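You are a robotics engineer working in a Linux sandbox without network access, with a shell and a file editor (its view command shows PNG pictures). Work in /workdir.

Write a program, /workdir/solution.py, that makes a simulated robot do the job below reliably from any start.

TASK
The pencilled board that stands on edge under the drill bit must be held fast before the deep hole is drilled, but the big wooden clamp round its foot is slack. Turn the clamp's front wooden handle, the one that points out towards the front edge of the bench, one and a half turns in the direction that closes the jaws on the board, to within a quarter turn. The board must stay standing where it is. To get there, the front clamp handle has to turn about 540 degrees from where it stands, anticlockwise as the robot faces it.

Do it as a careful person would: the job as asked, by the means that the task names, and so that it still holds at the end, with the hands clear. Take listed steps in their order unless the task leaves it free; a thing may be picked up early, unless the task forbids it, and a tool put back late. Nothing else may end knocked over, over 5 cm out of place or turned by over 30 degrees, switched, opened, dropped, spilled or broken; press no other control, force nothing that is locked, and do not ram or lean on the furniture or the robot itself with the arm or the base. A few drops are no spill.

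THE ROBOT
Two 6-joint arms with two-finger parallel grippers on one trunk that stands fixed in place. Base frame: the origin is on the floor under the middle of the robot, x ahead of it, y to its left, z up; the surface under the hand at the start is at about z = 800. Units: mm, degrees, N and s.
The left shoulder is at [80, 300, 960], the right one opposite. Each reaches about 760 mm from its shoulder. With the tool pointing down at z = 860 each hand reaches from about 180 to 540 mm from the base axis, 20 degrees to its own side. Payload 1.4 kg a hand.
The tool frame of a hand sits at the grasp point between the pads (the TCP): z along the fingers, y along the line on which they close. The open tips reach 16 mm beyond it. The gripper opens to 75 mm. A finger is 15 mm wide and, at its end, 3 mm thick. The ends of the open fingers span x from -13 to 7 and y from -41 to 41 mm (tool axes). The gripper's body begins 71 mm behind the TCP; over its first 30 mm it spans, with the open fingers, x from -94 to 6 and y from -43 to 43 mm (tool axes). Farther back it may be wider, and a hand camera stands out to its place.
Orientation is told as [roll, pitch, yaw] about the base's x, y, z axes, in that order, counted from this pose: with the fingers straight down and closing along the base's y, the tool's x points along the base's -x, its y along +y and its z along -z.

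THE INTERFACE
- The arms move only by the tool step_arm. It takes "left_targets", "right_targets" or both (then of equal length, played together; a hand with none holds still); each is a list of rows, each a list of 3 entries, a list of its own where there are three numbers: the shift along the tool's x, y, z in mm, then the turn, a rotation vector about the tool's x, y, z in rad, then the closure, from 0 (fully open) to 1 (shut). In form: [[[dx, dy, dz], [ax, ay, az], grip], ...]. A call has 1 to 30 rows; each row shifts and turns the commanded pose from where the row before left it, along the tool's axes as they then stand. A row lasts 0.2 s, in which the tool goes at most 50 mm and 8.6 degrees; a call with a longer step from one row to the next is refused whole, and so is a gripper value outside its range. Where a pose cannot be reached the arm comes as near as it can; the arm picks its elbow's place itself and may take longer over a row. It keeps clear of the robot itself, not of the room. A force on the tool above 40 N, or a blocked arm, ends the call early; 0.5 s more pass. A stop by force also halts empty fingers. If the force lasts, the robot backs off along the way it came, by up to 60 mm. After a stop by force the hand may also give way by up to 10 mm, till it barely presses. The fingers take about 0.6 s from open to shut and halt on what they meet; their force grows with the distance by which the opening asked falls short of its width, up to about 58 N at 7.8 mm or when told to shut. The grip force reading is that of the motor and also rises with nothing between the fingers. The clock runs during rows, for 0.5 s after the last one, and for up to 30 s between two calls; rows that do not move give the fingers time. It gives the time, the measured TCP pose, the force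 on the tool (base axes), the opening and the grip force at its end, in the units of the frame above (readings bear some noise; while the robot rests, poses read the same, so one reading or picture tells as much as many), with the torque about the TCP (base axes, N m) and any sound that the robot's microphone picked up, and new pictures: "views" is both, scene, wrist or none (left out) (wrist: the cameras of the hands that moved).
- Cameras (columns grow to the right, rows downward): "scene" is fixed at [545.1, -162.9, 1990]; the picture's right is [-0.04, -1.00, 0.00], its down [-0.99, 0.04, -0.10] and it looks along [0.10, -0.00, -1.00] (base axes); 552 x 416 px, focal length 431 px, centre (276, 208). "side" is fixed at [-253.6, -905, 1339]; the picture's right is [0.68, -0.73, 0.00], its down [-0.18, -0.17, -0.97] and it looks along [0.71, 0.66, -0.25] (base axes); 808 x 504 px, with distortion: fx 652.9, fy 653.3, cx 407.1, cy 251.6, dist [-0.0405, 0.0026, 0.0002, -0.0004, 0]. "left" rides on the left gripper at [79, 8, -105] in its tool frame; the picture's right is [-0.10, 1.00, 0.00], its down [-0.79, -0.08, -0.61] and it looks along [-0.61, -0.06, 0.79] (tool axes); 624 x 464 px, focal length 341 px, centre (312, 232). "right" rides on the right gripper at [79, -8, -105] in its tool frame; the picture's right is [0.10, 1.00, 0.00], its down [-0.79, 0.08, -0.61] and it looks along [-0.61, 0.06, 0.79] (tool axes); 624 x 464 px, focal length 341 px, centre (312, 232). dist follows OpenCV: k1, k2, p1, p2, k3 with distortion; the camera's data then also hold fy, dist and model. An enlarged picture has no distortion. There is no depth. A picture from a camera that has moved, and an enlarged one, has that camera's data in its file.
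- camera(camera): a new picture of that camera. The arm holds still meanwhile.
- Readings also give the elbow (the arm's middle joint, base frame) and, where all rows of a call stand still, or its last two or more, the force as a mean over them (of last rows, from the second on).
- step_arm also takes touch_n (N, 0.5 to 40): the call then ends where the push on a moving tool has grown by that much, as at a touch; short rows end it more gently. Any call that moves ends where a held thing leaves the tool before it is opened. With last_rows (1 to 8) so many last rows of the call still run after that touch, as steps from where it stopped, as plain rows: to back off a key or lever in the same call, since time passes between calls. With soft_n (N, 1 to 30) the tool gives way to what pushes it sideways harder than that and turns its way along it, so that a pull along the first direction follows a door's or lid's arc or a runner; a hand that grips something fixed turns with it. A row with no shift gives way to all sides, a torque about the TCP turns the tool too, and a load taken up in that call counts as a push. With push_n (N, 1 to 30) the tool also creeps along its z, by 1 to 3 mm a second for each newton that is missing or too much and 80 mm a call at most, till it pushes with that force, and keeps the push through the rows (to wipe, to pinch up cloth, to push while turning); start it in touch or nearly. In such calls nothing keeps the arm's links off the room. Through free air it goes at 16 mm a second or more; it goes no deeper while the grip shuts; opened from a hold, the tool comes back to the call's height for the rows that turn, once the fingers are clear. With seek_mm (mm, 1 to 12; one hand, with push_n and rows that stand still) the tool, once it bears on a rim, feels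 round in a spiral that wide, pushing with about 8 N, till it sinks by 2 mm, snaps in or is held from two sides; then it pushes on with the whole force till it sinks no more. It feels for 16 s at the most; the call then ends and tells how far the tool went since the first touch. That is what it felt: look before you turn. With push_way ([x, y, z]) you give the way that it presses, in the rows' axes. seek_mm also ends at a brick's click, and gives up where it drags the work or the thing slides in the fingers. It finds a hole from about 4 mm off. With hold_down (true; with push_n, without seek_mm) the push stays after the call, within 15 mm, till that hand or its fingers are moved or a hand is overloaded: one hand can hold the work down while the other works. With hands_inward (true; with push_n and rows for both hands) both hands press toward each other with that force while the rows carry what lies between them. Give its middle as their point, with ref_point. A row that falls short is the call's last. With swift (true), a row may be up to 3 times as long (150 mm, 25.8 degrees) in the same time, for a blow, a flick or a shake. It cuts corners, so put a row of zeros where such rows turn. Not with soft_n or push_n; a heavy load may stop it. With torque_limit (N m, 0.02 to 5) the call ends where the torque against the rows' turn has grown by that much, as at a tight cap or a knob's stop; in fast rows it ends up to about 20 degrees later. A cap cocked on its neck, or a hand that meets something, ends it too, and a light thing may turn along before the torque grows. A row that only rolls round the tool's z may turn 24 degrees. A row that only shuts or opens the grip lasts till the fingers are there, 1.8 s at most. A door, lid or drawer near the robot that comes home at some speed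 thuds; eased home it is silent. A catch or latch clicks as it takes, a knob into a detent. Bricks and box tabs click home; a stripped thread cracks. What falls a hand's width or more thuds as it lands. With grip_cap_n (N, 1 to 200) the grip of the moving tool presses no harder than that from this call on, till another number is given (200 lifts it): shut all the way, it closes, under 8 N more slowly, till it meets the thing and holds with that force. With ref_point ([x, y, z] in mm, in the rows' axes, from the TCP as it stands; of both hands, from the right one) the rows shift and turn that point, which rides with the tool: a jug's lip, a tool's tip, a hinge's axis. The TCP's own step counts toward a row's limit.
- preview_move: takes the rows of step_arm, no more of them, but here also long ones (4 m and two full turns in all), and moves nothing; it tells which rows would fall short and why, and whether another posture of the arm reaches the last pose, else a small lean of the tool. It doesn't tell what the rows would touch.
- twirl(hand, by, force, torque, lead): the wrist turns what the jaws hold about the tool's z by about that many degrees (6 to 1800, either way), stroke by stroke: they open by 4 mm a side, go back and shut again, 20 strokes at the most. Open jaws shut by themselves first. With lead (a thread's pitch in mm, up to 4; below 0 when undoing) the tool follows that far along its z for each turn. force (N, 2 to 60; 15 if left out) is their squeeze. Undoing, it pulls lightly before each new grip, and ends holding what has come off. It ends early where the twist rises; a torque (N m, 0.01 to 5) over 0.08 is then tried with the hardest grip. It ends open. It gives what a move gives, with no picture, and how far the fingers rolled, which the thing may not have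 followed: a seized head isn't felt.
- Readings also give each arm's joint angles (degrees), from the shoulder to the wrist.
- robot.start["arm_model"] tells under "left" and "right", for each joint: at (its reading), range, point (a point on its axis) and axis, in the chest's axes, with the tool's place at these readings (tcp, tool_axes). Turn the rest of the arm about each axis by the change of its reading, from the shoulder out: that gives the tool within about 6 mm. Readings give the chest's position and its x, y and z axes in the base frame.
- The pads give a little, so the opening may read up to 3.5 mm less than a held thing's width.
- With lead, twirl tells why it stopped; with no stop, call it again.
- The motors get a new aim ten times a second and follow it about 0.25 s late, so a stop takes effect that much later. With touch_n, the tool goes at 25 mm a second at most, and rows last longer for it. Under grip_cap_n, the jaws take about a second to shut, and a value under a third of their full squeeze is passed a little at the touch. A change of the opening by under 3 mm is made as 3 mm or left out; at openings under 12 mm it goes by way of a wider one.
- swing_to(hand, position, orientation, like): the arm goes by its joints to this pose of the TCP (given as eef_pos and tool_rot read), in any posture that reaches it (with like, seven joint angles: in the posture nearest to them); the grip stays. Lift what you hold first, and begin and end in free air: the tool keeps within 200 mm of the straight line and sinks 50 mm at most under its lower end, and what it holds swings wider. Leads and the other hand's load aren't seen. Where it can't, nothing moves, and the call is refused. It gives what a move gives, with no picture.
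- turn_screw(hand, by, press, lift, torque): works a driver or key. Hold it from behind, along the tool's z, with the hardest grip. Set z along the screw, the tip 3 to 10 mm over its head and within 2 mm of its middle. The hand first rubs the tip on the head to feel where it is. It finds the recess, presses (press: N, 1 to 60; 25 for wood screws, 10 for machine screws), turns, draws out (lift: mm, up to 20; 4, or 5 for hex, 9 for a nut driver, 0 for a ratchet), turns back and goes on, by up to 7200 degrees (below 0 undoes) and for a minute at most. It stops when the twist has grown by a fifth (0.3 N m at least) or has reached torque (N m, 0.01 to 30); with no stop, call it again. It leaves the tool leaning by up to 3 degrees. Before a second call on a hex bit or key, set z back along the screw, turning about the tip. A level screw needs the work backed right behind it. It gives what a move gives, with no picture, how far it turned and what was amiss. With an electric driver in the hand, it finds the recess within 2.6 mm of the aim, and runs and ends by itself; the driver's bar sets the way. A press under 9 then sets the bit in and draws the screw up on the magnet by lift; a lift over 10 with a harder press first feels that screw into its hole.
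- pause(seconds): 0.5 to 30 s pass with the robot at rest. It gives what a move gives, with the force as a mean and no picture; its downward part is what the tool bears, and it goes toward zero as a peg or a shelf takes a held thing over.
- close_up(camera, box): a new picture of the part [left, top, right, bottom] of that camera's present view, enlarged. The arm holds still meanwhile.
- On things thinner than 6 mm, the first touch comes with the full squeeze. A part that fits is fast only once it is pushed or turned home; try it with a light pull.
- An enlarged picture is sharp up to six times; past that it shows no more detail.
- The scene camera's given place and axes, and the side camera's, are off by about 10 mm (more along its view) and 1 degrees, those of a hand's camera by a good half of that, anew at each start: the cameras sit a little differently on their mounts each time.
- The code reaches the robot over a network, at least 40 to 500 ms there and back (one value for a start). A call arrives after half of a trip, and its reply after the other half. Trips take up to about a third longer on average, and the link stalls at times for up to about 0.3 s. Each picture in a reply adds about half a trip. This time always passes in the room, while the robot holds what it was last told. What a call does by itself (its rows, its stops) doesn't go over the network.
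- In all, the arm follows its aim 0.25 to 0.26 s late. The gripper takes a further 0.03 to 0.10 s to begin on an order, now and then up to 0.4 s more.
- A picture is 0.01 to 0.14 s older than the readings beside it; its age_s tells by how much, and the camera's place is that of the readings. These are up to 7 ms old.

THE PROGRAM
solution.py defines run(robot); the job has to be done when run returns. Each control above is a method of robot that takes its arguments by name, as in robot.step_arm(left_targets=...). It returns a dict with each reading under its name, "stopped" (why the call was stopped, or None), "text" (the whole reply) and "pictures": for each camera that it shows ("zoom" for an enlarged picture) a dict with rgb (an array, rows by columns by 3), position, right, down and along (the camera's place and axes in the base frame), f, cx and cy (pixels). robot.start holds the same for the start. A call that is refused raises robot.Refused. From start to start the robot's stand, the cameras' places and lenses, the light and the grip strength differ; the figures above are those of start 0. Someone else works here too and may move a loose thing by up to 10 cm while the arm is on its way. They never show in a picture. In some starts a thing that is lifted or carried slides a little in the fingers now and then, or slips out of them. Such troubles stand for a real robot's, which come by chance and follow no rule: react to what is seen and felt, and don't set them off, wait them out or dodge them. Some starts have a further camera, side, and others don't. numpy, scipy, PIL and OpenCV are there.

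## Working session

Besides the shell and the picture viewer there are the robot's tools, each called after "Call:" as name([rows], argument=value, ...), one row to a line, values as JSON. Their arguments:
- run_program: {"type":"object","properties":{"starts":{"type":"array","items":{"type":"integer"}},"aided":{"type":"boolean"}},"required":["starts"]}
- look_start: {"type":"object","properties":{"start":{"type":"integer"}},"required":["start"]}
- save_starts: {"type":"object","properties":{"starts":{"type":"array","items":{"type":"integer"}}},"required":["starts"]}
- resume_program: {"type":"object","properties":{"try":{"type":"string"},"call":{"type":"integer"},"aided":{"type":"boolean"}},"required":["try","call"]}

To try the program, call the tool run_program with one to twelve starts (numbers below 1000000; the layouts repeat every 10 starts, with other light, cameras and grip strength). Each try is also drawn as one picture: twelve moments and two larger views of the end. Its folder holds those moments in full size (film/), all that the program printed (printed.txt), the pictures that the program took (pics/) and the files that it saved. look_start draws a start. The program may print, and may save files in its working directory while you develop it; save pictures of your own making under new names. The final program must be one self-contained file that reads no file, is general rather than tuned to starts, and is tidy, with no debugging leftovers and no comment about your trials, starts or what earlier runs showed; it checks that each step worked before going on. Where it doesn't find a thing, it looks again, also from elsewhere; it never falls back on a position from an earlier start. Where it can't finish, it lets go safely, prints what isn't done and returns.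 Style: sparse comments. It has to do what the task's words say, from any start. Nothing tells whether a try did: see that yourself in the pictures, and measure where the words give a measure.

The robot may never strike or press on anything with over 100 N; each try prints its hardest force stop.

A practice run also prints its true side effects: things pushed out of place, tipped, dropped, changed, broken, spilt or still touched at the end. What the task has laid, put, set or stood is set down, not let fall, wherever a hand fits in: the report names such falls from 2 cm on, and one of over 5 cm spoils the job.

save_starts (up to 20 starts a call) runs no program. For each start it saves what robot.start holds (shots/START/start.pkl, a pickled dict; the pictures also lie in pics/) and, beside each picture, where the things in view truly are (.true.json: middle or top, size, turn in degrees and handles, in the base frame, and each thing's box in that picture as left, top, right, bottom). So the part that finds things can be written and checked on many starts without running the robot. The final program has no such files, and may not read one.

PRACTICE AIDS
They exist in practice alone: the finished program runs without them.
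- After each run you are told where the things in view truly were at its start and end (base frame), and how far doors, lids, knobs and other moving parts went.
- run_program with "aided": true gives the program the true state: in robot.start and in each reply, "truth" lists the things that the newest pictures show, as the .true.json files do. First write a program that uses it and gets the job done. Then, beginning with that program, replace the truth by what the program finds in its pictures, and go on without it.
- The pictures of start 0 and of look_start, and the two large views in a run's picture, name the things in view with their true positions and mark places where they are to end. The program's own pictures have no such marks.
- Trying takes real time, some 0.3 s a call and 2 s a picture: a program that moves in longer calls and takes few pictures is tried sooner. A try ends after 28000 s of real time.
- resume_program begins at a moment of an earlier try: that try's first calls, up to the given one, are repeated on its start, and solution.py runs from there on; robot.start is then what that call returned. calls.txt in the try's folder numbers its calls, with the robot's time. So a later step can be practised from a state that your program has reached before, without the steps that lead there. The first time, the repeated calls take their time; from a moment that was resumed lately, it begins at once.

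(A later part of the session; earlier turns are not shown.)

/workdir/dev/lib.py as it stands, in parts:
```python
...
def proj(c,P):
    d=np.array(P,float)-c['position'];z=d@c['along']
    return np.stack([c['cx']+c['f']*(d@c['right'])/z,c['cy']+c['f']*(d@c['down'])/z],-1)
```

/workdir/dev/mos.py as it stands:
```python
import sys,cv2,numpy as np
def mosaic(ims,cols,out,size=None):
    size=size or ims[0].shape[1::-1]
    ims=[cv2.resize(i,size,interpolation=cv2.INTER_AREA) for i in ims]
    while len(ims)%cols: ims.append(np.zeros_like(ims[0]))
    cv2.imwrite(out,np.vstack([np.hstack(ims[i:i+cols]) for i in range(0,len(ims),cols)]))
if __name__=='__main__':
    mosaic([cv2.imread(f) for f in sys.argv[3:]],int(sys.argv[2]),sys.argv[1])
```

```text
truly, at the start (base frame, mm): front clamp handle middle [637.0, 2.0, 1040.0], turned to 540.0 degrees (shut -288.0, open 3600.0); bat pattern board middle [835.0, -187.0, 1153.0], turned -77.0 degrees; pencil middle [600.0, 350.0, 804.0], turned -82.0 degrees; clamp drawer middle [498.0, -266.0, 658.0], slid to 0.0 (shut 0.0, open 360.0); small brass brush middle [599.0, 168.0, 806.0], turned -78.0 degrees; sanding drawer middle [498.0, 387.0, 658.0], slid to 0.0 (shut 0.0, open 360.0); safety goggles middle [770.0, 320.0, 837.0], turned -70.0 degrees; wooden pumpkin middle [672.0, 560.0, 819.0], turned -80.0 degrees; wood shavings middle [749.0, -93.0, 1064.0], turned -86.0 degrees
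truly, at the end (base frame, mm): front clamp handle middle [637.0, 2.0, 1040.0], turned to 540.0 degrees (shut -288.0, open 3600.0); bat pattern board middle [835.0, -187.0, 1153.0], turned -77.0 degrees; pencil middle [600.0, 350.0, 804.0], turned -82.0 degrees; small brass brush middle [599.0, 168.0, 806.0], turned -78.0 degrees; sanding drawer middle [498.0, 387.0, 658.0], slid to 0.0 (shut 0.0, open 360.0); handscrew jaw middle [737.0, -12.0, 1036.0], slid to 7.5 (shut -4.0, open 50.0); wood shavings middle [740.0, -42.0, 1064.0], turned -86.0 degrees; wood shavings middle [749.0, -67.0, 1065.0], turned -71.0 degrees; wood shavings middle [749.0, -93.0, 1064.0], turned -86.0 degrees; wood shavings middle [762.0, -41.0, 1065.0], turned -84.0 degrees; safety goggles middle [770.0, 320.0, 837.0], turned -70.0 degrees; wood shavings middle [772.0, -90.0, 1065.0], turned -69.0 degrees; wood shavings middle [769.0, -119.0, 1064.0], turned -72.0 degrees; wooden pumpkin middle [672.0, 560.0, 819.0], turned -80.0 degrees; wood shavings middle [782.0, -143.0, 1065.0], turned -72.0 degrees; wood shavings middle [793.0, -170.0, 1065.0], turned -86.0 degrees
truly, parts that move: front clamp handle turns from -288 (shut) to 3600 (open) degrees: 540 at the start, 540 to 540 on the way, 540 at the end; clamp drawer slides from 0 (shut) to 360 (open) mm: 0 at the start, 0 to 0 on the way, 0 at the end; sanding drawer slides from 0 (shut) to 360 (open) mm: 0 at the start, 0 to 0 on the way, 0 at the end; handscrew jaw slides from -4 (shut) to 50 (open) mm: 7.5 at the start, 7.5 to 7.5 on the way, 7.5 at the end
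 right t 1.5 pos [ 393.4 -300.6  960.9] err [-2.  -0.5 -4.3] rerr [-0.   0.7 -0. ] F [-5.5, 0.7, -3.9] T [0.01, -0.05, -0.02] w 75.0 ff 0.1 q [0.1, 24.5, 0.0, 79.2, 77.3, 90.4, -0.3] None
 right t 4.7 pos [ 432.9   -1.1 1045.4] err [ 0.9 -3.1  0.4] rerr [ 0.08  0.49 -0.2 ] F [-0.1, -1.4, 3.0] T [-0.02, 0.09, 0.1] w 75.0 ff 0.0 q [55.4, 11.4, 0.0, 122.6, -43.1, 145.6, 0.8] None
 right t 8.1 pos [ 433.1    0.5 1048.3] err [ 1.1 -1.5  3.3] rerr [ 0.3 -0.  -0. ] F [1.6, 0.3, 0.9] T [0.07, 0.05, 0.06] w 75.0 ff 0.1 q [59.0, 23.9, 0.0, 117.1, -50.9, 149.0, -89.6] None
 right t 9.4 pos [ 510.6   -0.7 1047.9] err [-1.4 -2.7  2.9] rerr [ 0.2 -0.3 -0.1] F [-5.4, -4.1, 1.1] T [0.04, -0.05, -0.1] w 75.0 ff 0.0 q [50.4, 32.1, 0.0, 104.6, -47.0, 140.5, -90.1] None
 right t 12.9 pos [ 512.2    4.  1041.2] err [ 0.2  2.  -3.8] rerr [-0.57  0.17 -0.2 ] F [4.3, 6.1, -0.7] T [-0.08, -0.01, -0.02] w 75.0 ff 0.1 q [46.8, 22.5, 0.0, 109.1, -41.3, 137.1, -0.4] None
 right t 16.3 pos [ 512.2    3.6 1050.6] err [0.2 1.6 5.6] rerr [ 0.1 -0.4  0.1] F [0.2, 0.7, 3.4] T [-0.12, 0.04, -0.02] w 75.0 ff 0.0 q [42.2, 21.1, 0.0, 121.3, -52.9, 132.2, 89.7] None
 right t 17.6 pos [ 435.7    2.3 1043.2] err [ 3.7  0.3 -1.8] rerr [-0.3  0.3  0.2] F [4.9, 3.8, -1.2] T [0.03, 0.04, 0.07] w 75.0 ff 0.0 q [50.9, 12.0, 0.0, 135.2, -56.7, 140.7, 90.1] None

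start 4: the program ran to its end; ended at 21 s after 14 calls; force stops 0; side effects: none; picture: runs/004_start4/film.png
truly, at the start (base frame, mm): front clamp handle middle [687.0, -48.0, 1040.0], turned to 540.0 degrees (shut -288.0, open 3600.0); bat pattern board middle [885.0, -237.0, 1153.0], turned -77.0 degrees; eraser middle [615.0, 420.0, 806.0], turned -95.0 degrees; pencil middle [650.0, 300.0, 804.0], turned -82.0 degrees; small brass brush middle [649.0, 118.0, 806.0], turned -78.0 degrees; wooden pumpkin middle [722.0, 510.0, 819.0], turned -80.0 degrees; safety goggles middle [820.0, 270.0, 837.0], turned -70.0 degrees
truly, at the end (base frame, mm): front clamp handle middle [687.0, -48.0, 1040.0], turned to 540.0 degrees (shut -288.0, open 3600.0); bat pattern board middle [885.0, -237.0, 1153.0], turned -77.0 degrees; eraser middle [615.0, 420.0, 806.0], turned -95.0 degrees; pencil middle [650.0, 300.0, 804.0], turned -82.0 degrees; handscrew jaw middle [787.0, -62.0, 1036.0], slid to 7.5 (shut -4.0, open 50.0); wood shavings middle [790.0, -92.0, 1064.0], turned -86.0 degrees; small brass brush middle [649.0, 118.0, 806.0], turned -78.0 degrees; wood shavings middle [799.0, -117.0, 1065.0], turned -71.0 degrees; wood shavings middle [799.0, -143.0, 1064.0], turned -86.0 degrees; wood shavings middle [812.0, -91.0, 1065.0], turned -84.0 degrees; wood shavings middle [822.0, -140.0, 1065.0], turned -69.0 degrees; wood shavings middle [819.0, -169.0, 1064.0], turned -72.0 degrees; wood shavings middle [832.0, -193.0, 1065.0], turned -72.0 degrees; wood shavings middle [843.0, -220.0, 1065.0], turned -86.0 degrees; wooden pumpkin middle [722.0, 510.0, 819.0], turned -80.0 degrees; wooden handscrew clamp middle [886.0, -66.0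, 1036.0], turned -90.0 degrees
truly, parts that move: front clamp handle turns from -288 (shut) to 3600 (open) degrees: 540 at the start, 540 to 540 on the way, 540 at the end; handscrew jaw slides from -4 (shut) to 50 (open) mm: 7.5 at the start, 7.5 to 7.5 on the way, 7.5 at the end
 right t 1.8 pos [ 399.3 -300.9  959.4] err [-0.2 -0.3 -5.2] rerr [-0.   0.8  0. ] F [-1.4, -0.2, -1.9] T [0.0, -0.1, 0.02] w 75.1 ff 0.0 q [-0.3, 25.1, 0.0, 78.6, 76.5, 89.6, -0.4] None
 right t 5.1 pos [ 482.2  -48.5 1049. ] err [ 0.2 -0.5  4. ] rerr [0.2  0.01 0.2 ] F [0.5, -1.6, 1.1] T [-0.03, 0.05, 0.04] w 75.1 ff 0.0 q [44.4, 10.1, 0.0, 123.9, -44.0, 134.2, 0.3] None
 right t 9.0 pos [ 482.7  -48.6 1048.5] err [ 0.7 -0.6  3.5] rerr [ 0.3 -0.2  0.1] F [-1.8, -2.6, 2.3] T [-0.02, 0.05, 0.05] w 75.1 ff 0.1 q [49.0, 22.1, 0.0, 120.1, -52.4, 139.0, -89.9] None
 right t 10.8 pos [ 559.3  -49.7 1049.4] err [-2.7 -1.7  4.4] rerr [ 0.3 -0.6 -0.1] F [-5.9, -4.6, 1.3] T [0.07, -0.08, -0.06] w 75.1 ff 0.1 q [41.5, 31.8, 0.0, 105.0, -47.6, 131.6, -90.2] None
 right t 14.7 pos [ 563.9  -46.7 1042. ] err [ 1.9  1.3 -3. ] rerr [-0.2   0.02 -0.  ] F [3.8, 4.5, -0.1] T [-0.06, -0.03, -0.09] w 75.1 ff 0.0 q [36.9, 23.3, 0.0, 107.9, -41.2, 126.8, -0.2] None
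 right t 18.5 pos [ 562.5  -47.3 1051.9] err [0.5 0.7 6.9] rerr [ 0.1 -0.5 -0. ] F [-0.4, 0.6, -0.1] T [0.0, -0.02, -0.04] w 75.1 ff 0.1 q [31.8, 22.6, 0.0, 118.7, -51.9, 121.8, 89.8] None
 right t 20.3 pos [ 484.7  -47.4 1040.9] err [ 2.7  0.6 -4.1] rerr [-0.5  0.6  0.1] F [5.1, 1.1, -1.4] T [-0.01, 0.1, 0.06] w 75.1 ff 0.0 q [38.9, 12.2, 0.0, 135.3, -56.7, 128.7, 90.0] None

start 5: the program ran to its end; ended at 25 s after 14 calls; force stops 0; side effects: none; picture: runs/004_start5/film.png
truly, at the start (base frame, mm): front clamp handle middle [587.0, 2.0, 1040.0], turned to 540.0 degrees (shut -288.0, open 3600.0); bat pattern board middle [785.0, -187.0, 1153.0], turned -77.0 degrees; pencil middle [550.0, 350.0, 804.0], turned -82.0 degrees; small brass brush middle [549.0, 168.0, 806.0], turned -78.0 degrees; eraser middle [515.0, 470.0, 806.0], turned -95.0 degrees; clamp drawer middle [448.0, -266.0, 658.0], slid to 0.0 (shut 0.0, open 360.0); sanding drawer middle [448.0, 387.0, 658.0], slid to 0.0 (shut 0.0, open 360.0); safety goggles middle [720.0, 320.0, 837.0], turned -70.0 degrees; wooden pumpkin middle [622.0, 560.0, 819.0], turned -80.0 degrees; wood shavings middle [699.0, -93.0, 1064.0], turned -86.0 degrees; wood shavings middle [719.0, -119.0, 1064.0], turned -72.0 degrees; wood shavings middle [743.0, -170.0, 1065.0], turned -86.0 degrees; wood shavings middle [732.0, -143.0, 1065.0], turned -72.0 degrees; wood shavings middle [699.0, -67.0, 1065.0], turned -71.0 degrees; drill table top [750.0, -161.0, 1010.0], turned -90.0 degrees; wood shavings middle [722.0, -90.0, 1065.0], turned -69.0 degrees
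truly, at the end (base frame, mm): front clamp handle middle [587.0, 2.0, 1040.0], turned to 540.0 degrees (shut -288.0, open 3600.0); bat pattern board middle [785.0, -187.0, 1153.0], turned -77.0 degrees; clamp drawer middle [448.0, -266.0, 658.0], slid to 0.0 (shut 0.0, open 360.0); handscrew jaw middle [687.0, -12.0, 1036.0], slid to 7.5 (shut -4.0, open 50.0); wood shavings middle [690.0, -42.0, 1064.0], turned -86.0 degrees; wood shavings middle [699.0, -67.0, 1065.0], turned -71.0 degrees; small brass brush middle [549.0, 168.0, 806.0], turned -78.0 degrees; wood shavings middle [699.0, -93.0, 1064.0], turned -86.0 degrees; wood shavings middle [722.0, -90.0, 1065.0], turned -69.0 degrees; wood shavings middle [719.0, -119.0, 1064.0], turned -72.0 degrees; wood shavings middle [732.0, -143.0, 1065.0], turned -72.0 degrees; wood shavings middle [743.0, -170.0, 1065.0], turned -86.0 degrees; wooden handscrew clamp middle [786.0, -16.0, 1036.0], turned -90.0 degrees; drill table top [750.0, -161.0, 1010.0], turned -90.0 degrees
truly, parts that move: front clamp handle turns from -288 (shut) to 3600 (open) degrees: 540 at the start, 540 to 540 on the way, 540 at the end; clamp drawer slides from 0 (shut) to 360 (open) mm: 0 at the start, 0 to 0 on the way, 0 at the end; sanding drawer slides from 0 (shut) to 360 (open) mm: 0 at the start, 0 to 0 on the way, 0 at the end; handscrew jaw slides from -4 (shut) to 50 (open) mm: 7.5 at the start, 7.5 to 7.5 on the way, 7.5 at the end; rear clamp handle turns from -288 (shut) to 3600 (open) degrees: 540 at the start, 540 to 540 on the way, 540 at the end
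 left t 2.1 pos [396.1 298.  959.8] err [-1.2  0.2 -6.6] rerr [ 0.01  1.1  -0.  ] F [-0.3, 0.2, -3.5] T [0.0, -0.03, 0.0] w 74.9 ff 0.1 q [0.2, 25.0, 0.0, 78.8, 77.1, 89.6, -0.3] None
 left t 5.8 pos [ 382.7    0.5 1047.8] err [ 0.7 -1.5  2.8] rerr [-0.68 -0.17 -0.2 ] F [-0.5, 3.4, 1.8] T [0.0, 0.05, -0.08] w 74.9 ff 0.0 q [62.4, 6.0, 0.0, 129.2, -45.6, 152.1, 0.3] None
 left t 10.1 pos [ 381.7    1.3 1048.9] err [-0.3 -0.7  3.9] rerr [-0.1 -0.2  0.1] F [-0.5, -0.4, 1.0] T [0.06, -0.03, -0.01] w 74.9 ff 0.1 q [58.7, 5.0, 0.0, 142.8, -58.1, 148.7, 89.8] None
 left t 12.6 pos [ 460.7    3.5 1047.4] err [-1.3  1.5  2.4] rerr [ 0.2 -0.3  0.3] F [-5.3, 3.8, 0.1] T [-0.02, -0.07, 0.1] w 74.9 ff 0.0 q [47.3, 14.1, 0.0, 132.0, -56.5, 137.5, 89.5] None
 left t 16.9 pos [ 461.4    4.1 1045. ] err [-0.6  2.1  0. ] rerr [-0.18 -0.08 -0.3 ] F [-3.8, 4.4, 1.4] T [0.02, 0.02, -0.01] w 74.9 ff 0.0 q [51.5, 14.3, 0.0, 119.7, -44.2, 141.2, 0.1] None
 left t 21.2 pos [ 463.9    2.7 1050.7] err [1.9 0.7 5.7] rerr [-1.1 -0.3 -0.1] F [1.5, -0.9, 1.3] T [-0.02, -0.02, 0.02] w 74.9 ff 0.0 q [55.1, 26.2, 0.0, 113.2, -49.8, 145.0, -89.3] None
 left t 23.6 pos [ 382.5   -0.5 1041. ] err [ 0.5 -2.5 -4. ] rerr [-0.2  0.5 -0.3] F [2.4, -5.1, -2.0] T [0.03, -0.01, -0.07] w 74.9 ff 0.0 q [65.6, 20.3, 0.0, 123.9, -53.1, 155.3, -88.8] None

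start 6: the program ran to its end; ended at 18 s after 14 calls; force stops 0; side effects: none; picture: runs/004_start6/film.png
truly, at the start (base frame, mm): front clamp handle middle [637.0, 2.0, 1040.0], turned to 540.0 degrees (shut -288.0, open 3600.0); bat pattern board middle [835.0, -187.0, 1153.0], turned -77.0 degrees; pencil middle [600.0, 350.0, 804.0], turned -82.0 degrees; eraser middle [565.0, 470.0, 806.0], turned -95.0 degrees; clamp drawer middle [498.0, -266.0, 658.0], slid to 0.0 (shut 0.0, open 360.0); small brass brush middle [599.0, 168.0, 806.0], turned -78.0 degrees; sanding drawer middle [498.0, 387.0, 658.0], slid to 0.0 (shut 0.0, open 360.0); safety goggles middle [770.0, 320.0, 837.0], turned -70.0 degrees; wooden pumpkin middle [672.0, 560.0, 819.0], turned -80.0 degrees; wood shavings middle [749.0, -93.0, 1064.0], turned -86.0 degrees
truly, at the end (base frame, mm): front clamp handle middle [637.0, 2.0, 1040.0], turned to 540.0 degrees (shut -288.0, open 3600.0); bat pattern board middle [835.0, -187.0, 1153.0], turned -77.0 degrees; pencil middle [600.0, 350.0, 804.0], turned -82.0 degrees; eraser middle [565.0, 470.0, 806.0], turned -95.0 degrees; small brass brush middle [599.0, 168.0, 806.0], turned -78.0 degrees; sanding drawer middle [498.0, 387.0, 658.0], slid to 0.0 (shut 0.0, open 360.0); handscrew jaw middle [737.0, -12.0, 1036.0], slid to 7.5 (shut -4.0, open 50.0); wood shavings middle [740.0, -42.0, 1064.0], turned -86.0 degrees; wood shavings middle [749.0, -67.0, 1065.0], turned -71.0 degrees; wood shavings middle [749.0, -93.0, 1064.0], turned -86.0 degrees; wood shavings middle [762.0, -41.0, 1065.0], turned -84.0 degrees; safety goggles middle [770.0, 320.0, 837.0], turned -70.0 degrees; wood shavings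 middle [772.0, -90.0, 1065.0], turned -69.0 degrees; wood shavings middle [769.0, -119.0, 1064.0], turned -72.0 degrees; wooden pumpkin middle [672.0, 560.0, 819.0], turned -80.0 degrees; wood shavings middle [782.0, -143.0, 1065.0], turned -72.0 degrees
truly, parts that move: front clamp handle turns from -288 (shut) to 3600 (open) degrees: 540 at the start, 540 to 540 on the way, 540 at the end; clamp drawer slides from 0 (shut) to 360 (open) mm: 0 at the start, 0 to 0 on the way, 0 at the end; sanding drawer slides from 0 (shut) to 360 (open) mm: 0 at the start, 0 to 0 on the way, 0 at the end; handscrew jaw slides from -4 (shut) to 50 (open) mm: 7.5 at the start, 7.5 to 7.5 on the way, 7.5 at the end
 right t 1.4 pos [ 395.8 -296.4  959.7] err [-1.1  1.  -5. ] rerr [-0.01  0.8   0.1 ] F [-0.5, -0.2, -1.6] T [-0.02, -0.03, 0.0] w 74.9 ff 0.0 q [0.4, 24.9, 0.0, 78.9, 77.0, 89.6, -0.3] None
 right t 4.7 pos [ 431.7    1.4 1049. ] err [-0.3 -0.6  4. ] rerr [0.39 0.07 0.2 ] F [-1.8, -4.7, 1.6] T [0.0, 0.03, 0.01] w 74.9 ff 0.0 q [55.7, 11.2, 0.0, 122.4, -43.5, 145.6, 0.6] None
 right t 8.2 pos [ 433.3    1.5 1048.8] err [ 1.3 -0.5  3.8] rerr [ 1.  -0.2 -0. ] F [1.8, 1.5, -0.3] T [0.11, -0.02, 0.04] w 74.9 ff 0.1 q [59.1, 24.1, 0.0, 116.9, -51.3, 149.0, -89.3] None
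 right t 9.6 pos [ 509.6   -0.7 1047.7] err [-2.4 -2.7  2.7] rerr [ 0.6 -0.2 -0.2] F [-5.4, -6.1, 1.2] T [0.08, -0.02, -0.09] w 74.9 ff 0.0 q [50.5, 31.9, 0.0, 104.7, -47.0, 140.7, -89.6] None
 right t 13.2 pos [ 512.3    4.1 1039.7] err [ 0.3  2.1 -5.3] rerr [-0.91  0.41 -0.  ] F [2.2, 2.2, -1.8] T [-0.04, -0.01, 0.03] w 74.9 ff 0.1 q [46.8, 22.6, 0.0, 109.1, -41.0, 136.8, -0.5] None
 right t 16.6 pos [ 512.1    3.2 1050.6] err [0.1 1.2 5.6] rerr [ 0.  -0.2  0.1] F [-1.2, 0.7, 1.7] T [-0.11, 0.01, -0.03] w 74.9 ff 0.1 q [42.2, 20.9, 0.0, 121.3, -52.4, 132.2, 89.9] None
 right t 18.0 pos [ 436.     2.2 1041.8] err [ 4.   0.2 -3.2] rerr [-0.4  0.4  0.3] F [3.6, 3.0, -0.3] T [-0.01, 0.06, 0.06] w 74.9 ff 0.1 q [50.8, 12.2, 0.0, 135.3, -56.8, 140.5, 90.0] None

start 7: the program ran to its end; ended at 18 s after 14 calls; force stops 0; side effects: none; picture: runs/004_start7/film.png
truly, at the start (base frame, mm): front clamp handle middle [687.0, -48.0, 1040.0], turned to 540.0 degrees (shut -288.0, open 3600.0); bat pattern board middle [885.0, -237.0, 1153.0], turned -77.0 degrees; eraser middle [615.0, 420.0, 806.0], turned -95.0 degrees; pencil middle [650.0, 300.0, 804.0], turned -82.0 degrees; clamp drawer middle [548.0, -316.0, 658.0], slid to 0.0 (shut 0.0, open 360.0); sanding drawer middle [548.0, 337.0, 658.0], slid to 0.0 (shut 0.0, open 360.0); small brass brush middle [649.0, 118.0, 806.0], turned -78.0 degrees; wooden pumpkin middle [722.0, 510.0, 819.0], turned -80.0 degrees; safety goggles middle [820.0, 270.0, 837.0], turned -70.0 degrees
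truly, at the end (base frame, mm): front clamp handle middle [687.0, -48.0, 1040.0], turned to 540.0 degrees (shut -288.0, open 3600.0); bat pattern board middle [885.0, -237.0, 1153.0], turned -77.0 degrees; eraser middle [615.0, 420.0, 806.0], turned -95.0 degrees; pencil middle [650.0, 300.0, 804.0], turned -82.0 degrees; sanding drawer middle [548.0, 337.0, 658.0], slid to 0.0 (shut 0.0, open 360.0); handscrew jaw middle [787.0, -62.0, 1036.0], slid to 7.5 (shut -4.0, open 50.0); wood shavings middle [790.0, -92.0, 1064.0], turned -86.0 degrees; small brass brush middle [649.0, 118.0, 806.0], turned -78.0 degrees; wood shavings middle [799.0, -117.0, 1065.0], turned -71.0 degrees; wood shavings middle [799.0, -143.0, 1064.0], turned -86.0 degrees; wood shavings middle [812.0, -91.0, 1065.0], turned -84.0 degrees; wood shavings middle [822.0, -140.0, 1065.0], turned -69.0 degrees; wood shavings middle [819.0, -169.0, 1064.0], turned -72.0 degrees; wooden pumpkin middle [722.0, 510.0, 819.0], turned -80.0 degrees; wood shavings middle [832.0, -193.0, 1065.0], turned -72.0 degrees; safety goggles middle [820.0, 270.0, 837.0], turned -70.0 degrees
truly, parts that move: front clamp handle turns from -288 (shut) to 3600 (open) degrees: 540 at the start, 540 to 540 on the way, 540 at the end; clamp drawer slides from 0 (shut) to 360 (open) mm: 0 at the start, 0 to 0 on the way, 0 at the end; sanding drawer slides from 0 (shut) to 360 (open) mm: 0 at the start, 0 to 0 on the way, 0 at the end; handscrew jaw slides from -4 (shut) to 50 (open) mm: 7.5 at the start, 7.5 to 7.5 on the way, 7.5 at the end
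 right t 1.4 pos [ 392.7 -300.1  959.7] err [-0.9 -0.5 -5.3] rerr [-0.  1.  0.] F [0.3, 0.1, -3.2] T [-0.02, -0.05, 0.01] w 74.9 ff 0.1 q [-0.2, 25.0, 0.0, 78.9, 77.8, 89.6, -0.4] None
 right t 4.7 pos [ 481.2  -49.1 1049.3] err [-0.8 -1.1  4.3] rerr [ 0.25  0.17 -0.1 ] F [-1.2, -2.7, 2.5] T [-0.02, 0.07, 0.08] w 74.9 ff 0.0 q [44.6, 9.9, 0.0, 123.9, -43.5, 134.6, 0.4] None
 right t 8.1 pos [ 482.3  -49.1 1048.9] err [ 0.3 -1.1  3.9] rerr [ 0.5 -0.4  0.1] F [-1.1, -0.7, 2.1] T [0.0, 0.06, 0.03] w 74.9 ff 0.1 q [49.0, 22.0, 0.0, 120.2, -52.8, 139.0, -89.9] None
 right t 9.6 pos [ 559.4  -50.2 1050.1] err [-2.6 -2.2  5.1] rerr [ 0.2 -0.4 -0.3] F [-7.7, -5.3, 0.9] T [0.04, -0.08, -0.11] w 74.9 ff 0.1 q [41.5, 31.6, 0.0, 104.8, -46.9, 131.8, -90.2] None
 right t 13.0 pos [ 563.   -45.8 1039.8] err [ 1.   2.2 -5.2] rerr [-0.62  0.33  0.  ] F [4.9, 5.3, -0.9] T [-0.09, 0.08, -0.07] w 74.9 ff 0.0 q [37.1, 23.4, 0.0, 107.9, -40.9, 127.0, -0.4] None
 right t 16.6 pos [ 561.4  -47.4 1051.5] err [-0.6  0.6  6.5] rerr [-0.2 -0.6  0. ] F [-0.8, -0.1, -0.6] T [-0.05, 0.03, 0.01] w 74.9 ff 0.0 q [31.9, 22.7, 0.0, 119.0, -52.4, 122.0, 89.4] None
 right t 18.1 pos [ 482.9  -48.  1042.4] err [ 0.9  0.  -2.6] rerr [-0.6  0.4  0.2] F [6.1, 3.9, -1.2] T [-0.14, 0.08, 0.07] w 74.9 ff 0.1 q [38.9, 11.7, 0.0, 135.7, -56.9, 128.7, 89.7] None

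start 8: the program ran to its end; ended at 17 s after 14 calls; force stops 0; side effects: none; picture: runs/004_start8/film.png
truly, at the start (base frame, mm): front clamp handle middle [587.0, 2.0, 1040.0], turned to 540.0 degrees (shut -288.0, open 3600.0); bat pattern board middle [785.0, -187.0, 1153.0], turned -77.0 degrees; pencil middle [550.0, 350.0, 804.0], turned -82.0 degrees; eraser middle [515.0, 470.0, 806.0], turned -95.0 degrees; small brass brush middle [549.0, 168.0, 806.0], turned -78.0 degrees; clamp drawer middle [448.0, -266.0, 658.0], slid to 0.0 (shut 0.0, open 360.0); safety goggles middle [720.0, 320.0, 837.0], turned -70.0 degrees; wooden pumpkin middle [622.0, 560.0, 819.0], turned -80.0 degrees; wood shavings middle [699.0, -93.0, 1064.0], turned -86.0 degrees; wood shavings middle [719.0, -119.0, 1064.0], turned -72.0 degrees; wood shavings middle [743.0, -170.0, 1065.0], turned -86.0 degrees; wood shavings middle [732.0, -143.0, 1065.0], turned -72.0 degrees; wood shavings middle [699.0, -67.0, 1065.0], turned -71.0 degrees; drill table top [750.0, -161.0, 1010.0], turned -90.0 degrees; wood shavings middle [722.0, -90.0, 1065.0], turned -69.0 degrees; wood shavings middle [690.0, -42.0, 1064.0], turned -86.0 degrees
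truly, at the end (base frame, mm): front clamp handle middle [587.0, 2.0, 1040.0], turned to 540.0 degrees (shut -288.0, open 3600.0); bat pattern board middle [785.0, -187.0, 1153.0], turned -77.0 degrees; clamp drawer middle [448.0, -266.0, 658.0], slid to 0.0 (shut 0.0, open 360.0); handscrew jaw middle [687.0, -12.0, 1036.0], slid to 7.5 (shut -4.0, open 50.0); wood shavings middle [690.0, -42.0, 1064.0], turned -86.0 degrees; small brass brush middle [549.0, 168.0, 806.0], turned -78.0 degrees; wood shavings middle [699.0, -67.0, 1065.0], turned -71.0 degrees; wood shavings middle [699.0, -93.0, 1064.0], turned -86.0 degrees; wood shavings middle [712.0, -41.0, 1065.0], turned -84.0 degrees; wood shavings middle [722.0, -90.0, 1065.0], turned -69.0 degrees; wood shavings middle [719.0, -119.0, 1064.0], turned -72.0 degrees; wood shavings middle [732.0, -143.0, 1065.0], turned -72.0 degrees; wood shavings middle [743.0, -170.0, 1065.0], turned -86.0 degrees; wooden handscrew clamp middle [786.0, -16.0, 1036.0], turned -90.0 degrees; drill table top [750.0, -161.0, 1010.0], turned -90.0 degrees; pencil middle [550.0, 350.0, 804.0], turned -82.0 degrees
truly, parts that move: front clamp handle turns from -288 (shut) to 3600 (open) degrees: 540 at the start, 540 to 540 on the way, 540 at the end; clamp drawer slides from 0 (shut) to 360 (open) mm: 0 at the start, 0 to 0 on the way, 0 at the end; handscrew jaw slides from -4 (shut) to 50 (open) mm: 7.5 at the start, 7.5 to 7.5 on the way, 7.5 at the end
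 left t 1.3 pos [397.2 301.5 959.4] err [-0.7  0.5 -7.1] rerr [-0.   1.   0.1] F [-1.0, 0.7, -2.3] T [0.01, -0.06, 0.02] w 75.0 ff 0.1 q [-0.4, 25.1, 0.0, 78.6, 77.0, 89.7, -0.3] None
 left t 4.4 pos [ 382.9    2.  1050.1] err [ 0.9 -0.   5.1] rerr [-0.49 -0.09 -0.2 ] F [2.3, -2.7, 0.7] T [0.01, 0.02, -0.04] w 75.0 ff 0.0 q [62.2, 5.5, 0.0, 129.1, -44.8, 152.0, 0.3] None
 left t 7.8 pos [ 381.7    1.8 1047. ] err [-0.3 -0.2  2. ] rerr [-0.   0.  -0.1] F [-0.7, -1.4, -3.0] T [-0.03, -0.06, 0.04] w 75.0 ff 0.0 q [58.5, 5.0, 0.0, 143.0, -58.1, 148.4, 90.0] None
 left t 9.1 pos [ 460.7    2.9 1048. ] err [-1.3  0.9  3. ] rerr [ 0.1 -0.3 -0.1] F [-4.8, 3.5, 0.5] T [-0.02, -0.07, 0.01] w 75.0 ff 0.1 q [47.2, 14.0, 0.0, 132.0, -56.4, 137.1, 89.6] None
 left t 12.3 pos [ 461.5    4.2 1046.7] err [-0.5  2.2  1.7] rerr [-0.5  -0.06 -0.2 ] F [-2.3, 3.6, -1.3] T [-0.1, -0.03, -0.03] w 75.0 ff 0.1 q [51.4, 14.1, 0.0, 119.5, -43.8, 141.2, 0.4] None
 left t 15.5 pos [ 463.2    2.5 1049.7] err [1.2 0.5 4.7] rerr [-0.5 -0.3 -0.3] F [-1.1, 2.2, 3.1] T [-0.03, 0.05, 0.0] w 75.0 ff 0.0 q [55.2, 26.3, 0.0, 113.5, -50.3, 145.0, -89.9] None
 left t 16.8 pos [ 383.8    0.7 1040.2] err [ 1.8 -1.3 -4.8] rerr [ 0.2  0.2 -0.3] F [2.5, -4.0, -1.4] T [-0.01, 0.04, -0.04] w 75.0 ff 0.1 q [65.3, 20.5, 0.0, 124.3, -54.2, 155.0, -89.7] None

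start 9: the program ran to its end; ended at 22 s after 14 calls; force stops 0; side effects: none; picture: runs/004_start9/film.png
truly, at the start (base frame, mm): front clamp handle middle [637.0, 2.0, 1040.0], turned to 540.0 degrees (shut -288.0, open 3600.0); bat pattern board middle [835.0, -187.0, 1153.0], turned -77.0 degrees; pencil middle [600.0, 350.0, 804.0], turned -82.0 degrees; eraser middle [565.0, 470.0, 806.0], turned -95.0 degrees; small brass brush middle [599.0, 168.0, 806.0], turned -78.0 degrees; sanding drawer middle [498.0, 387.0, 658.0], slid to 0.0 (shut 0.0, open 360.0); safety goggles middle [770.0, 320.0, 837.0], turned -70.0 degrees; wooden pumpkin middle [672.0, 560.0, 819.0], turned -80.0 degrees; wood shavings middle [799.0, -304.0, 1013.0], turned -79.0 degrees; wood shavings middle [817.0, -280.0, 1011.0], turned -77.0 degrees; wood shavings middle [749.0, -93.0, 1064.0], turned -86.0 degrees
truly, at the end (base frame, mm): front clamp handle middle [637.0, 2.0, 1040.0], turned to 540.0 degrees (shut -288.0, open 3600.0); bat pattern board middle [835.0, -187.0, 1153.0], turned -77.0 degrees; handscrew jaw middle [737.0, -12.0, 1036.0], slid to 7.5 (shut -4.0, open 50.0); wood shavings middle [740.0, -42.0, 1064.0], turned -86.0 degrees; small brass brush middle [599.0, 168.0, 806.0], turned -78.0 degrees; wood shavings middle [749.0, -67.0, 1065.0], turned -71.0 degrees; wood shavings middle [749.0, -93.0, 1064.0], turned -86.0 degrees; wood shavings middle [762.0, -41.0, 1065.0], turned -84.0 degrees; wood shavings middle [772.0, -90.0, 1065.0], turned -69.0 degrees; wood shavings middle [769.0, -119.0, 1064.0], turned -72.0 degrees; wood shavings middle [782.0, -143.0, 1065.0], turned -72.0 degrees; wood shavings middle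 [793.0, -170.0, 1065.0], turned -86.0 degrees; wooden handscrew clamp middle [836.0, -16.0, 1036.0], turned -90.0 degrees; wood shavings middle [799.0, -304.0, 1013.0], turned -79.0 degrees; drill table top [800.0, -161.0, 1010.0], turned -90.0 degrees; wood shavings middle [817.0, -280.0, 1011.0], turned -77.0 degrees
truly, parts that move: front clamp handle turns from -288 (shut) to 3600 (open) degrees: 540 at the start, 540 to 540 on the way, 540 at the end; sanding drawer slides from 0 (shut) to 360 (open) mm: 0 at the start, 0 to 0 on the way, 0 at the end; handscrew jaw slides from -4 (shut) to 50 (open) mm: 7.5 at the start, 7.5 to 7.5 on the way, 7.5 at the end
 left t 1.8 pos [397.4 303.3 958.5] err [-1.4  0.8 -6.7] rerr [-0.   1.   0.1] F [-2.9, -0.2, -3.5] T [0.02, -0.06, 0.0] w 74.9 ff 0.0 q [-0.4, 24.9, 0.0, 79.1, 76.5, 90.4, -0.1] None
 left t 5.3 pos [ 433.6    1.1 1047.5] err [ 1.6 -0.9  2.5] rerr [-0.92 -0.39 -0.5 ] F [-0.4, 0.9, 2.4] T [0.04, 0.06, -0.06] w 74.9 ff 0.0 q [55.1, 11.2, 0.0, 123.4, -45.3, 144.7, 0.3] None
 left t 9.2 pos [ 430.9    1.2 1050.3] err [-1.1 -0.8  5.3] rerr [-0.1 -0.3  0.1] F [-0.3, 0.2, 0.2] T [0.02, -0.09, -0.01] w 74.9 ff 0.0 q [51.3, 10.4, 0.0, 136.1, -57.0, 141.5, 89.7] None
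 left t 11.2 pos [ 510.     5.5 1048.5] err [-2.   3.5  3.5] rerr [ 0.  -0.4  0.3] F [-5.4, 3.5, 0.0] T [-0.02, -0.09, 0.06] w 74.9 ff 0.0 q [41.5, 20.1, 0.0, 123.4, -54.1, 131.8, 89.6] None
 left t 15.1 pos [ 511.4    5.5 1047.2] err [-0.6  3.5  2.2] rerr [-0.25 -0.17 -0.3 ] F [-1.9, 2.6, 0.2] T [-0.03, 0.0, -0.04] w 74.9 ff 0.1 q [45.9, 20.3, 0.0, 111.1, -41.7, 135.6, 0.1] None
 left t 19.0 pos [ 513.8    3.1 1051.8] err [1.8 1.1 6.8] rerr [-1.   -0.6  -0.09] F [0.4, 2.0, 2.0] T [0.02, 0.04, -0.06] w 74.9 ff 0.1 q [49.8, 31.6, 0.0, 104.4, -47.0, 139.7, -89.7] None
 left t 21.0 pos [ 433.9   -1.  1041.6] err [ 1.9 -3.  -3.4] rerr [ 0.   0.3 -0.2] F [3.4, -5.8, -2.0] T [0.04, 0.05, -0.05] w 74.9 ff 0.0 q [58.9, 24.7, 0.0, 117.5, -51.7, 148.7, -89.5] None

start 10: the program ran to its end; ended at 20 s after 14 calls; force stops 0; side effects: none; picture: runs/004_start10/film.png
truly, at the start (base frame, mm): front clamp handle middle [637.0, 2.0, 1040.0], turned to 540.0 degrees (shut -288.0, open 3600.0); bat pattern board middle [835.0, -187.0, 1153.0], turned -77.0 degrees; pencil middle [600.0, 350.0, 804.0], turned -82.0 degrees; eraser middle [565.0, 470.0, 806.0], turned -95.0 degrees; small brass brush middle [599.0, 168.0, 806.0], turned -78.0 degrees; safety goggles middle [770.0, 320.0, 837.0], turned -70.0 degrees; wooden pumpkin middle [672.0, 560.0, 819.0], turned -80.0 degrees; wood shavings middle [799.0, -304.0, 1013.0], turned -79.0 degrees; wood shavings middle [817.0, -280.0, 1011.0], turned -77.0 degrees; wood shavings middle [749.0, -93.0, 1064.0], turned -86.0 degrees; wood shavings middle [769.0, -119.0, 1064.0], turned -72.0 degrees
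truly, at the end (base frame, mm): front clamp handle middle [637.0, 2.0, 1040.0], turned to 540.0 degrees (shut -288.0, open 3600.0); bat pattern board middle [835.0, -187.0, 1153.0], turned -77.0 degrees; handscrew jaw middle [737.0, -12.0, 1036.0], slid to 7.5 (shut -4.0, open 50.0); wood shavings middle [740.0, -42.0, 1064.0], turned -86.0 degrees; small brass brush middle [599.0, 168.0, 806.0], turned -78.0 degrees; wood shavings middle [749.0, -67.0, 1065.0], turned -71.0 degrees; wood shavings middle [749.0, -93.0, 1064.0], turned -86.0 degrees; wood shavings middle [762.0, -41.0, 1065.0], turned -84.0 degrees; wood shavings middle [772.0, -90.0, 1065.0], turned -69.0 degrees; wood shavings middle [769.0, -119.0, 1064.0], turned -72.0 degrees; wood shavings middle [782.0, -143.0, 1065.0], turned -72.0 degrees; wood shavings middle [793.0, -170.0, 1065.0], turned -86.0 degrees; wooden handscrew clamp middle [836.0, -16.0, 1036.0], turned -90.0 degrees; wood shavings middle [799.0, -304.0, 1013.0], turned -79.0 degrees; drill table top [800.0, -161.0, 1010.0], turned -90.0 degrees; wood shavings middle [817.0, -280.0, 1011.0], turned -77.0 degrees
truly, parts that move: front clamp handle turns from -288 (shut) to 3600 (open) degrees: 540 at the start, 540 to 540 on the way, 540 at the end; handscrew jaw slides from -4 (shut) to 50 (open) mm: 7.5 at the start, 7.5 to 7.5 on the way, 7.5 at the end
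 left t 1.6 pos [396.5 299.4 959.2] err [-1.6  0.  -6.6] rerr [0.01 1.1  0.  ] F [3.2, 0.1, -1.1] T [-0.02, -0.04, -0.01] w 75.1 ff 0.0 q [0.3, 25.0, 0.0, 78.8, 77.0, 90.4, -0.2] None
 left t 5.0 pos [ 431.8    2.3 1050.6] err [-0.2  0.3  5.6] rerr [-0.6  -0.03 -0.2 ] F [-1.9, 3.6, 1.5] T [-0.08, 0.01, -0.04] w 75.1 ff 0.0 q [55.3, 10.5, 0.0, 123.1, -43.6, 145.1, 0.6] None
 left t 8.6 pos [ 430.8    1.  1049.7] err [-1.2 -1.   4.7] rerr [ 0.1 -0.2 -0.1] F [-0.3, 0.3, 3.8] T [0.13, 0.07, -0.02] w 75.1 ff 0.2 q [51.2, 10.3, 0.0, 136.1, -56.7, 141.2, 89.6] None
 left t 10.3 pos [ 508.     2.7 1047.8] err [-4.   0.7  2.8] rerr [ 0.3 -0.4 -0.1] F [-5.6, 4.2, 0.9] T [0.01, -0.07, 0.06] w 75.1 ff 0.0 q [41.9, 20.1, 0.0, 123.4, -54.0, 131.9, 89.3] None
 left t 13.9 pos [ 511.6    4.8 1047.1] err [-0.4  2.8  2.1] rerr [-0.2  -0.23 -0.2 ] F [-3.3, 5.9, 1.2] T [0.01, 0.02, -0.1] w 75.1 ff 0.1 q [45.9, 20.5, 0.0, 111.0, -41.7, 135.7, 0.0] None
 left t 17.6 pos [ 512.8    3.4 1049.7] err [0.8 1.4 4.7] rerr [-0.7 -0.1 -0.2] F [0.6, -0.2, 1.4] T [-0.02, 0.02, -0.09] w 75.1 ff 0.0 q [49.9, 31.4, 0.0, 104.8, -46.4, 139.7, -89.4] None
 left t 19.3 pos [ 433.8    0.  1039. ] err [ 1.8 -2.  -6. ] rerr [ 0.1  0.6 -0.2] F [3.4, -4.5, -0.6] T [0.05, 0.06, -0.08] w 75.1 ff 0.1 q [58.8, 24.6, 0.0, 117.8, -51.1, 148.6, -89.0] None

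start 11: the program ran to its end; ended at 21 s after 14 calls; force stops 0; side effects: none; picture: runs/004_start11/film.png
truly, at the start (base frame, mm): front clamp handle middle [687.0, -48.0, 1040.0], turned to 540.0 degrees (shut -288.0, open 3600.0); bat pattern board middle [885.0, -237.0, 1153.0], turned -77.0 degrees; eraser middle [615.0, 420.0, 806.0], turned -95.0 degrees; pencil middle [650.0, 300.0, 804.0], turned -82.0 degrees; clamp drawer middle [548.0, -316.0, 658.0], slid to 0.0 (shut 0.0, open 360.0); sanding drawer middle [548.0, 337.0, 658.0], slid to 0.0 (shut 0.0, open 360.0); small brass brush middle [649.0, 118.0, 806.0], turned -78.0 degrees; wooden pumpkin middle [722.0, 510.0, 819.0], turned -80.0 degrees; safety goggles middle [820.0, 270.0, 837.0], turned -70.0 degrees
truly, at the end (base frame, mm): front clamp handle middle [687.0, -48.0, 1040.0], turned to 540.0 degrees (shut -288.0, open 3600.0); bat pattern board middle [885.0, -237.0, 1153.0], turned -77.0 degrees; clamp drawer middle [548.0, -316.0, 658.0], slid to 0.0 (shut 0.0, open 360.0); handscrew jaw middle [787.0, -62.0, 1036.0], slid to 7.5 (shut -4.0, open 50.0); wood shavings middle [790.0, -92.0, 1064.0], turned -86.0 degrees; small brass brush middle [649.0, 118.0, 806.0], turned -78.0 degrees; wood shavings middle [799.0, -117.0, 1065.0], turned -71.0 degrees; wood shavings middle [799.0, -143.0, 1064.0], turned -86.0 degrees; wood shavings middle [812.0, -91.0, 1065.0], turned -84.0 degrees; wood shavings middle [822.0, -140.0, 1065.0], turned -69.0 degrees; wood shavings middle [819.0, -169.0, 1064.0], turned -72.0 degrees; wood shavings middle [832.0, -193.0, 1065.0], turned -72.0 degrees; wood shavings middle [843.0, -220.0, 1065.0], turned -86.0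 degrees; wooden handscrew clamp middle [886.0, -66.0, 1036.0], turned -90.0 degrees; drill table top [850.0, -211.0, 1010.0], turned -90.0 degrees
truly, parts that move: front clamp handle turns from -288 (shut) to 3600 (open) degrees: 540 at the start, 540 to 540 on the way, 540 at the end; clamp drawer slides from 0 (shut) to 360 (open) mm: 0 at the start, 0 to 0 on the way, 0 at the end; sanding drawer slides from 0 (shut) to 360 (open) mm: 0 at the start, 0 to 0 on the way, 0 at the end; handscrew jaw slides from -4 (shut) to 50 (open) mm: 7.5 at the start, 7.5 to 7.5 on the way, 7.5 at the end; rear clamp handle turns from -288 (shut) to 3600 (open) degrees: 540 at the start, 540 to 540 on the way, 540 at the end
 left t 1.8 pos [396.4 299.4 959. ] err [-1.7 -0.4 -6.7] rerr [0.01 1.   0.  ] F [-4.7, -0.3, -2.9] T [0.0, -0.04, 0.02] w 75.0 ff 0.0 q [0.3, 24.7, 0.0, 79.2, 76.6, 90.3, -0.2] None
 left t 5.2 pos [ 479.1  -44.7 1044.5] err [-2.9  3.3 -0.5] rerr [-0.18  0.47 -0.2 ] F [-4.0, 5.5, -0.3] T [0.06, 0.09, -0.05] w 75.0 ff 0.1 q [53.7, 23.8, 0.0, 106.0, -38.9, 143.4, 0.9] None
 left t 9.0 pos [ 481.9  -48.6 1051.5] err [-0.1 -0.6  6.5] rerr [-0.2 -0.4  0.3] F [-3.1, 2.5, 2.3] T [0.05, -0.02, -0.01] w 75.0 ff 0.0 q [50.1, 23.2, 0.0, 118.0, -51.8, 140.4, 89.7] None
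 left t 10.8 pos [ 559.   -45.9 1049.5] err [-3.   2.1  4.5] rerr [ 0.  -0.5  0.5] F [-6.2, 4.5, 1.2] T [0.01, -0.09, 0.02] w 75.0 ff 0.1 q [42.4, 32.7, 0.0, 103.4, -46.8, 132.8, 89.5] None
 left t 14.6 pos [ 562.2  -46.7 1049.2] err [0.2 1.3 4.2] rerr [-0.75 -0.28 -0.1 ] F [-0.8, 2.3, 1.1] T [-0.07, 0.0, -0.03] w 75.0 ff 0.2 q [45.9, 34.8, 0.0, 88.6, -33.8, 135.8, 0.5] None
 left t 18.4 pos [ 562.9  -47.5 1053. ] err [0.9 0.5 8. ] rerr [-1.2 -0.4 -0.1] F [-2.6, 3.4, 1.1] T [-0.01, 0.0, -0.02] w 75.0 ff 0.1 q [49.3, 45.3, 0.0, 80.2, -36.2, 139.1, -89.3] None
 left t 20.1 pos [ 484.9  -49.5 1040. ] err [ 2.9 -1.5 -5. ] rerr [ 0.1  0.2 -0.1] F [3.8, -6.0, -1.0] T [0.02, 0.0, -0.07] w 75.0 ff 0.0 q [56.7, 37.2, 0.0, 97.3, -44.1, 146.6, -89.7] None
```

```bash
cd /workdir; cat > dev/t2.py <<'E'
import sys;sys.path.insert(0,'dev')
from lib import *
from mos import mosaic
ims=[];zs=[]
for i in range(12):
    L=pickle.load(open(f'runs/004_start{i}/log.pkl','rb'))
    zs.append(L[1][1]['pictures']['zoom']['rgb'][...,::-1])
    if i in (1,3,5,7,8,10):
      for n,r in [L[2],L[4],L[5],L[6]]:
        c=r['pictures'][r['hand']];im=c['rgb'][...,::-1].copy()
        H=np.array([t for t in r['truth'] if t['name']=='front clamp handle'][0]['pivot'])
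        for d in (0,-100): cv2.circle(im,tuple(np.round(proj(c,H+[d,0,0])).astype(int)),3,(0,255,0),-1)
        ims.append(im[:300,140:500])
mosaic(ims,6,'pics/a.png',(300,250));mosaic(zs,4,'pics/b.png',(414,312))
E
python3 dev/t2.py
```

```text
(no output)
```

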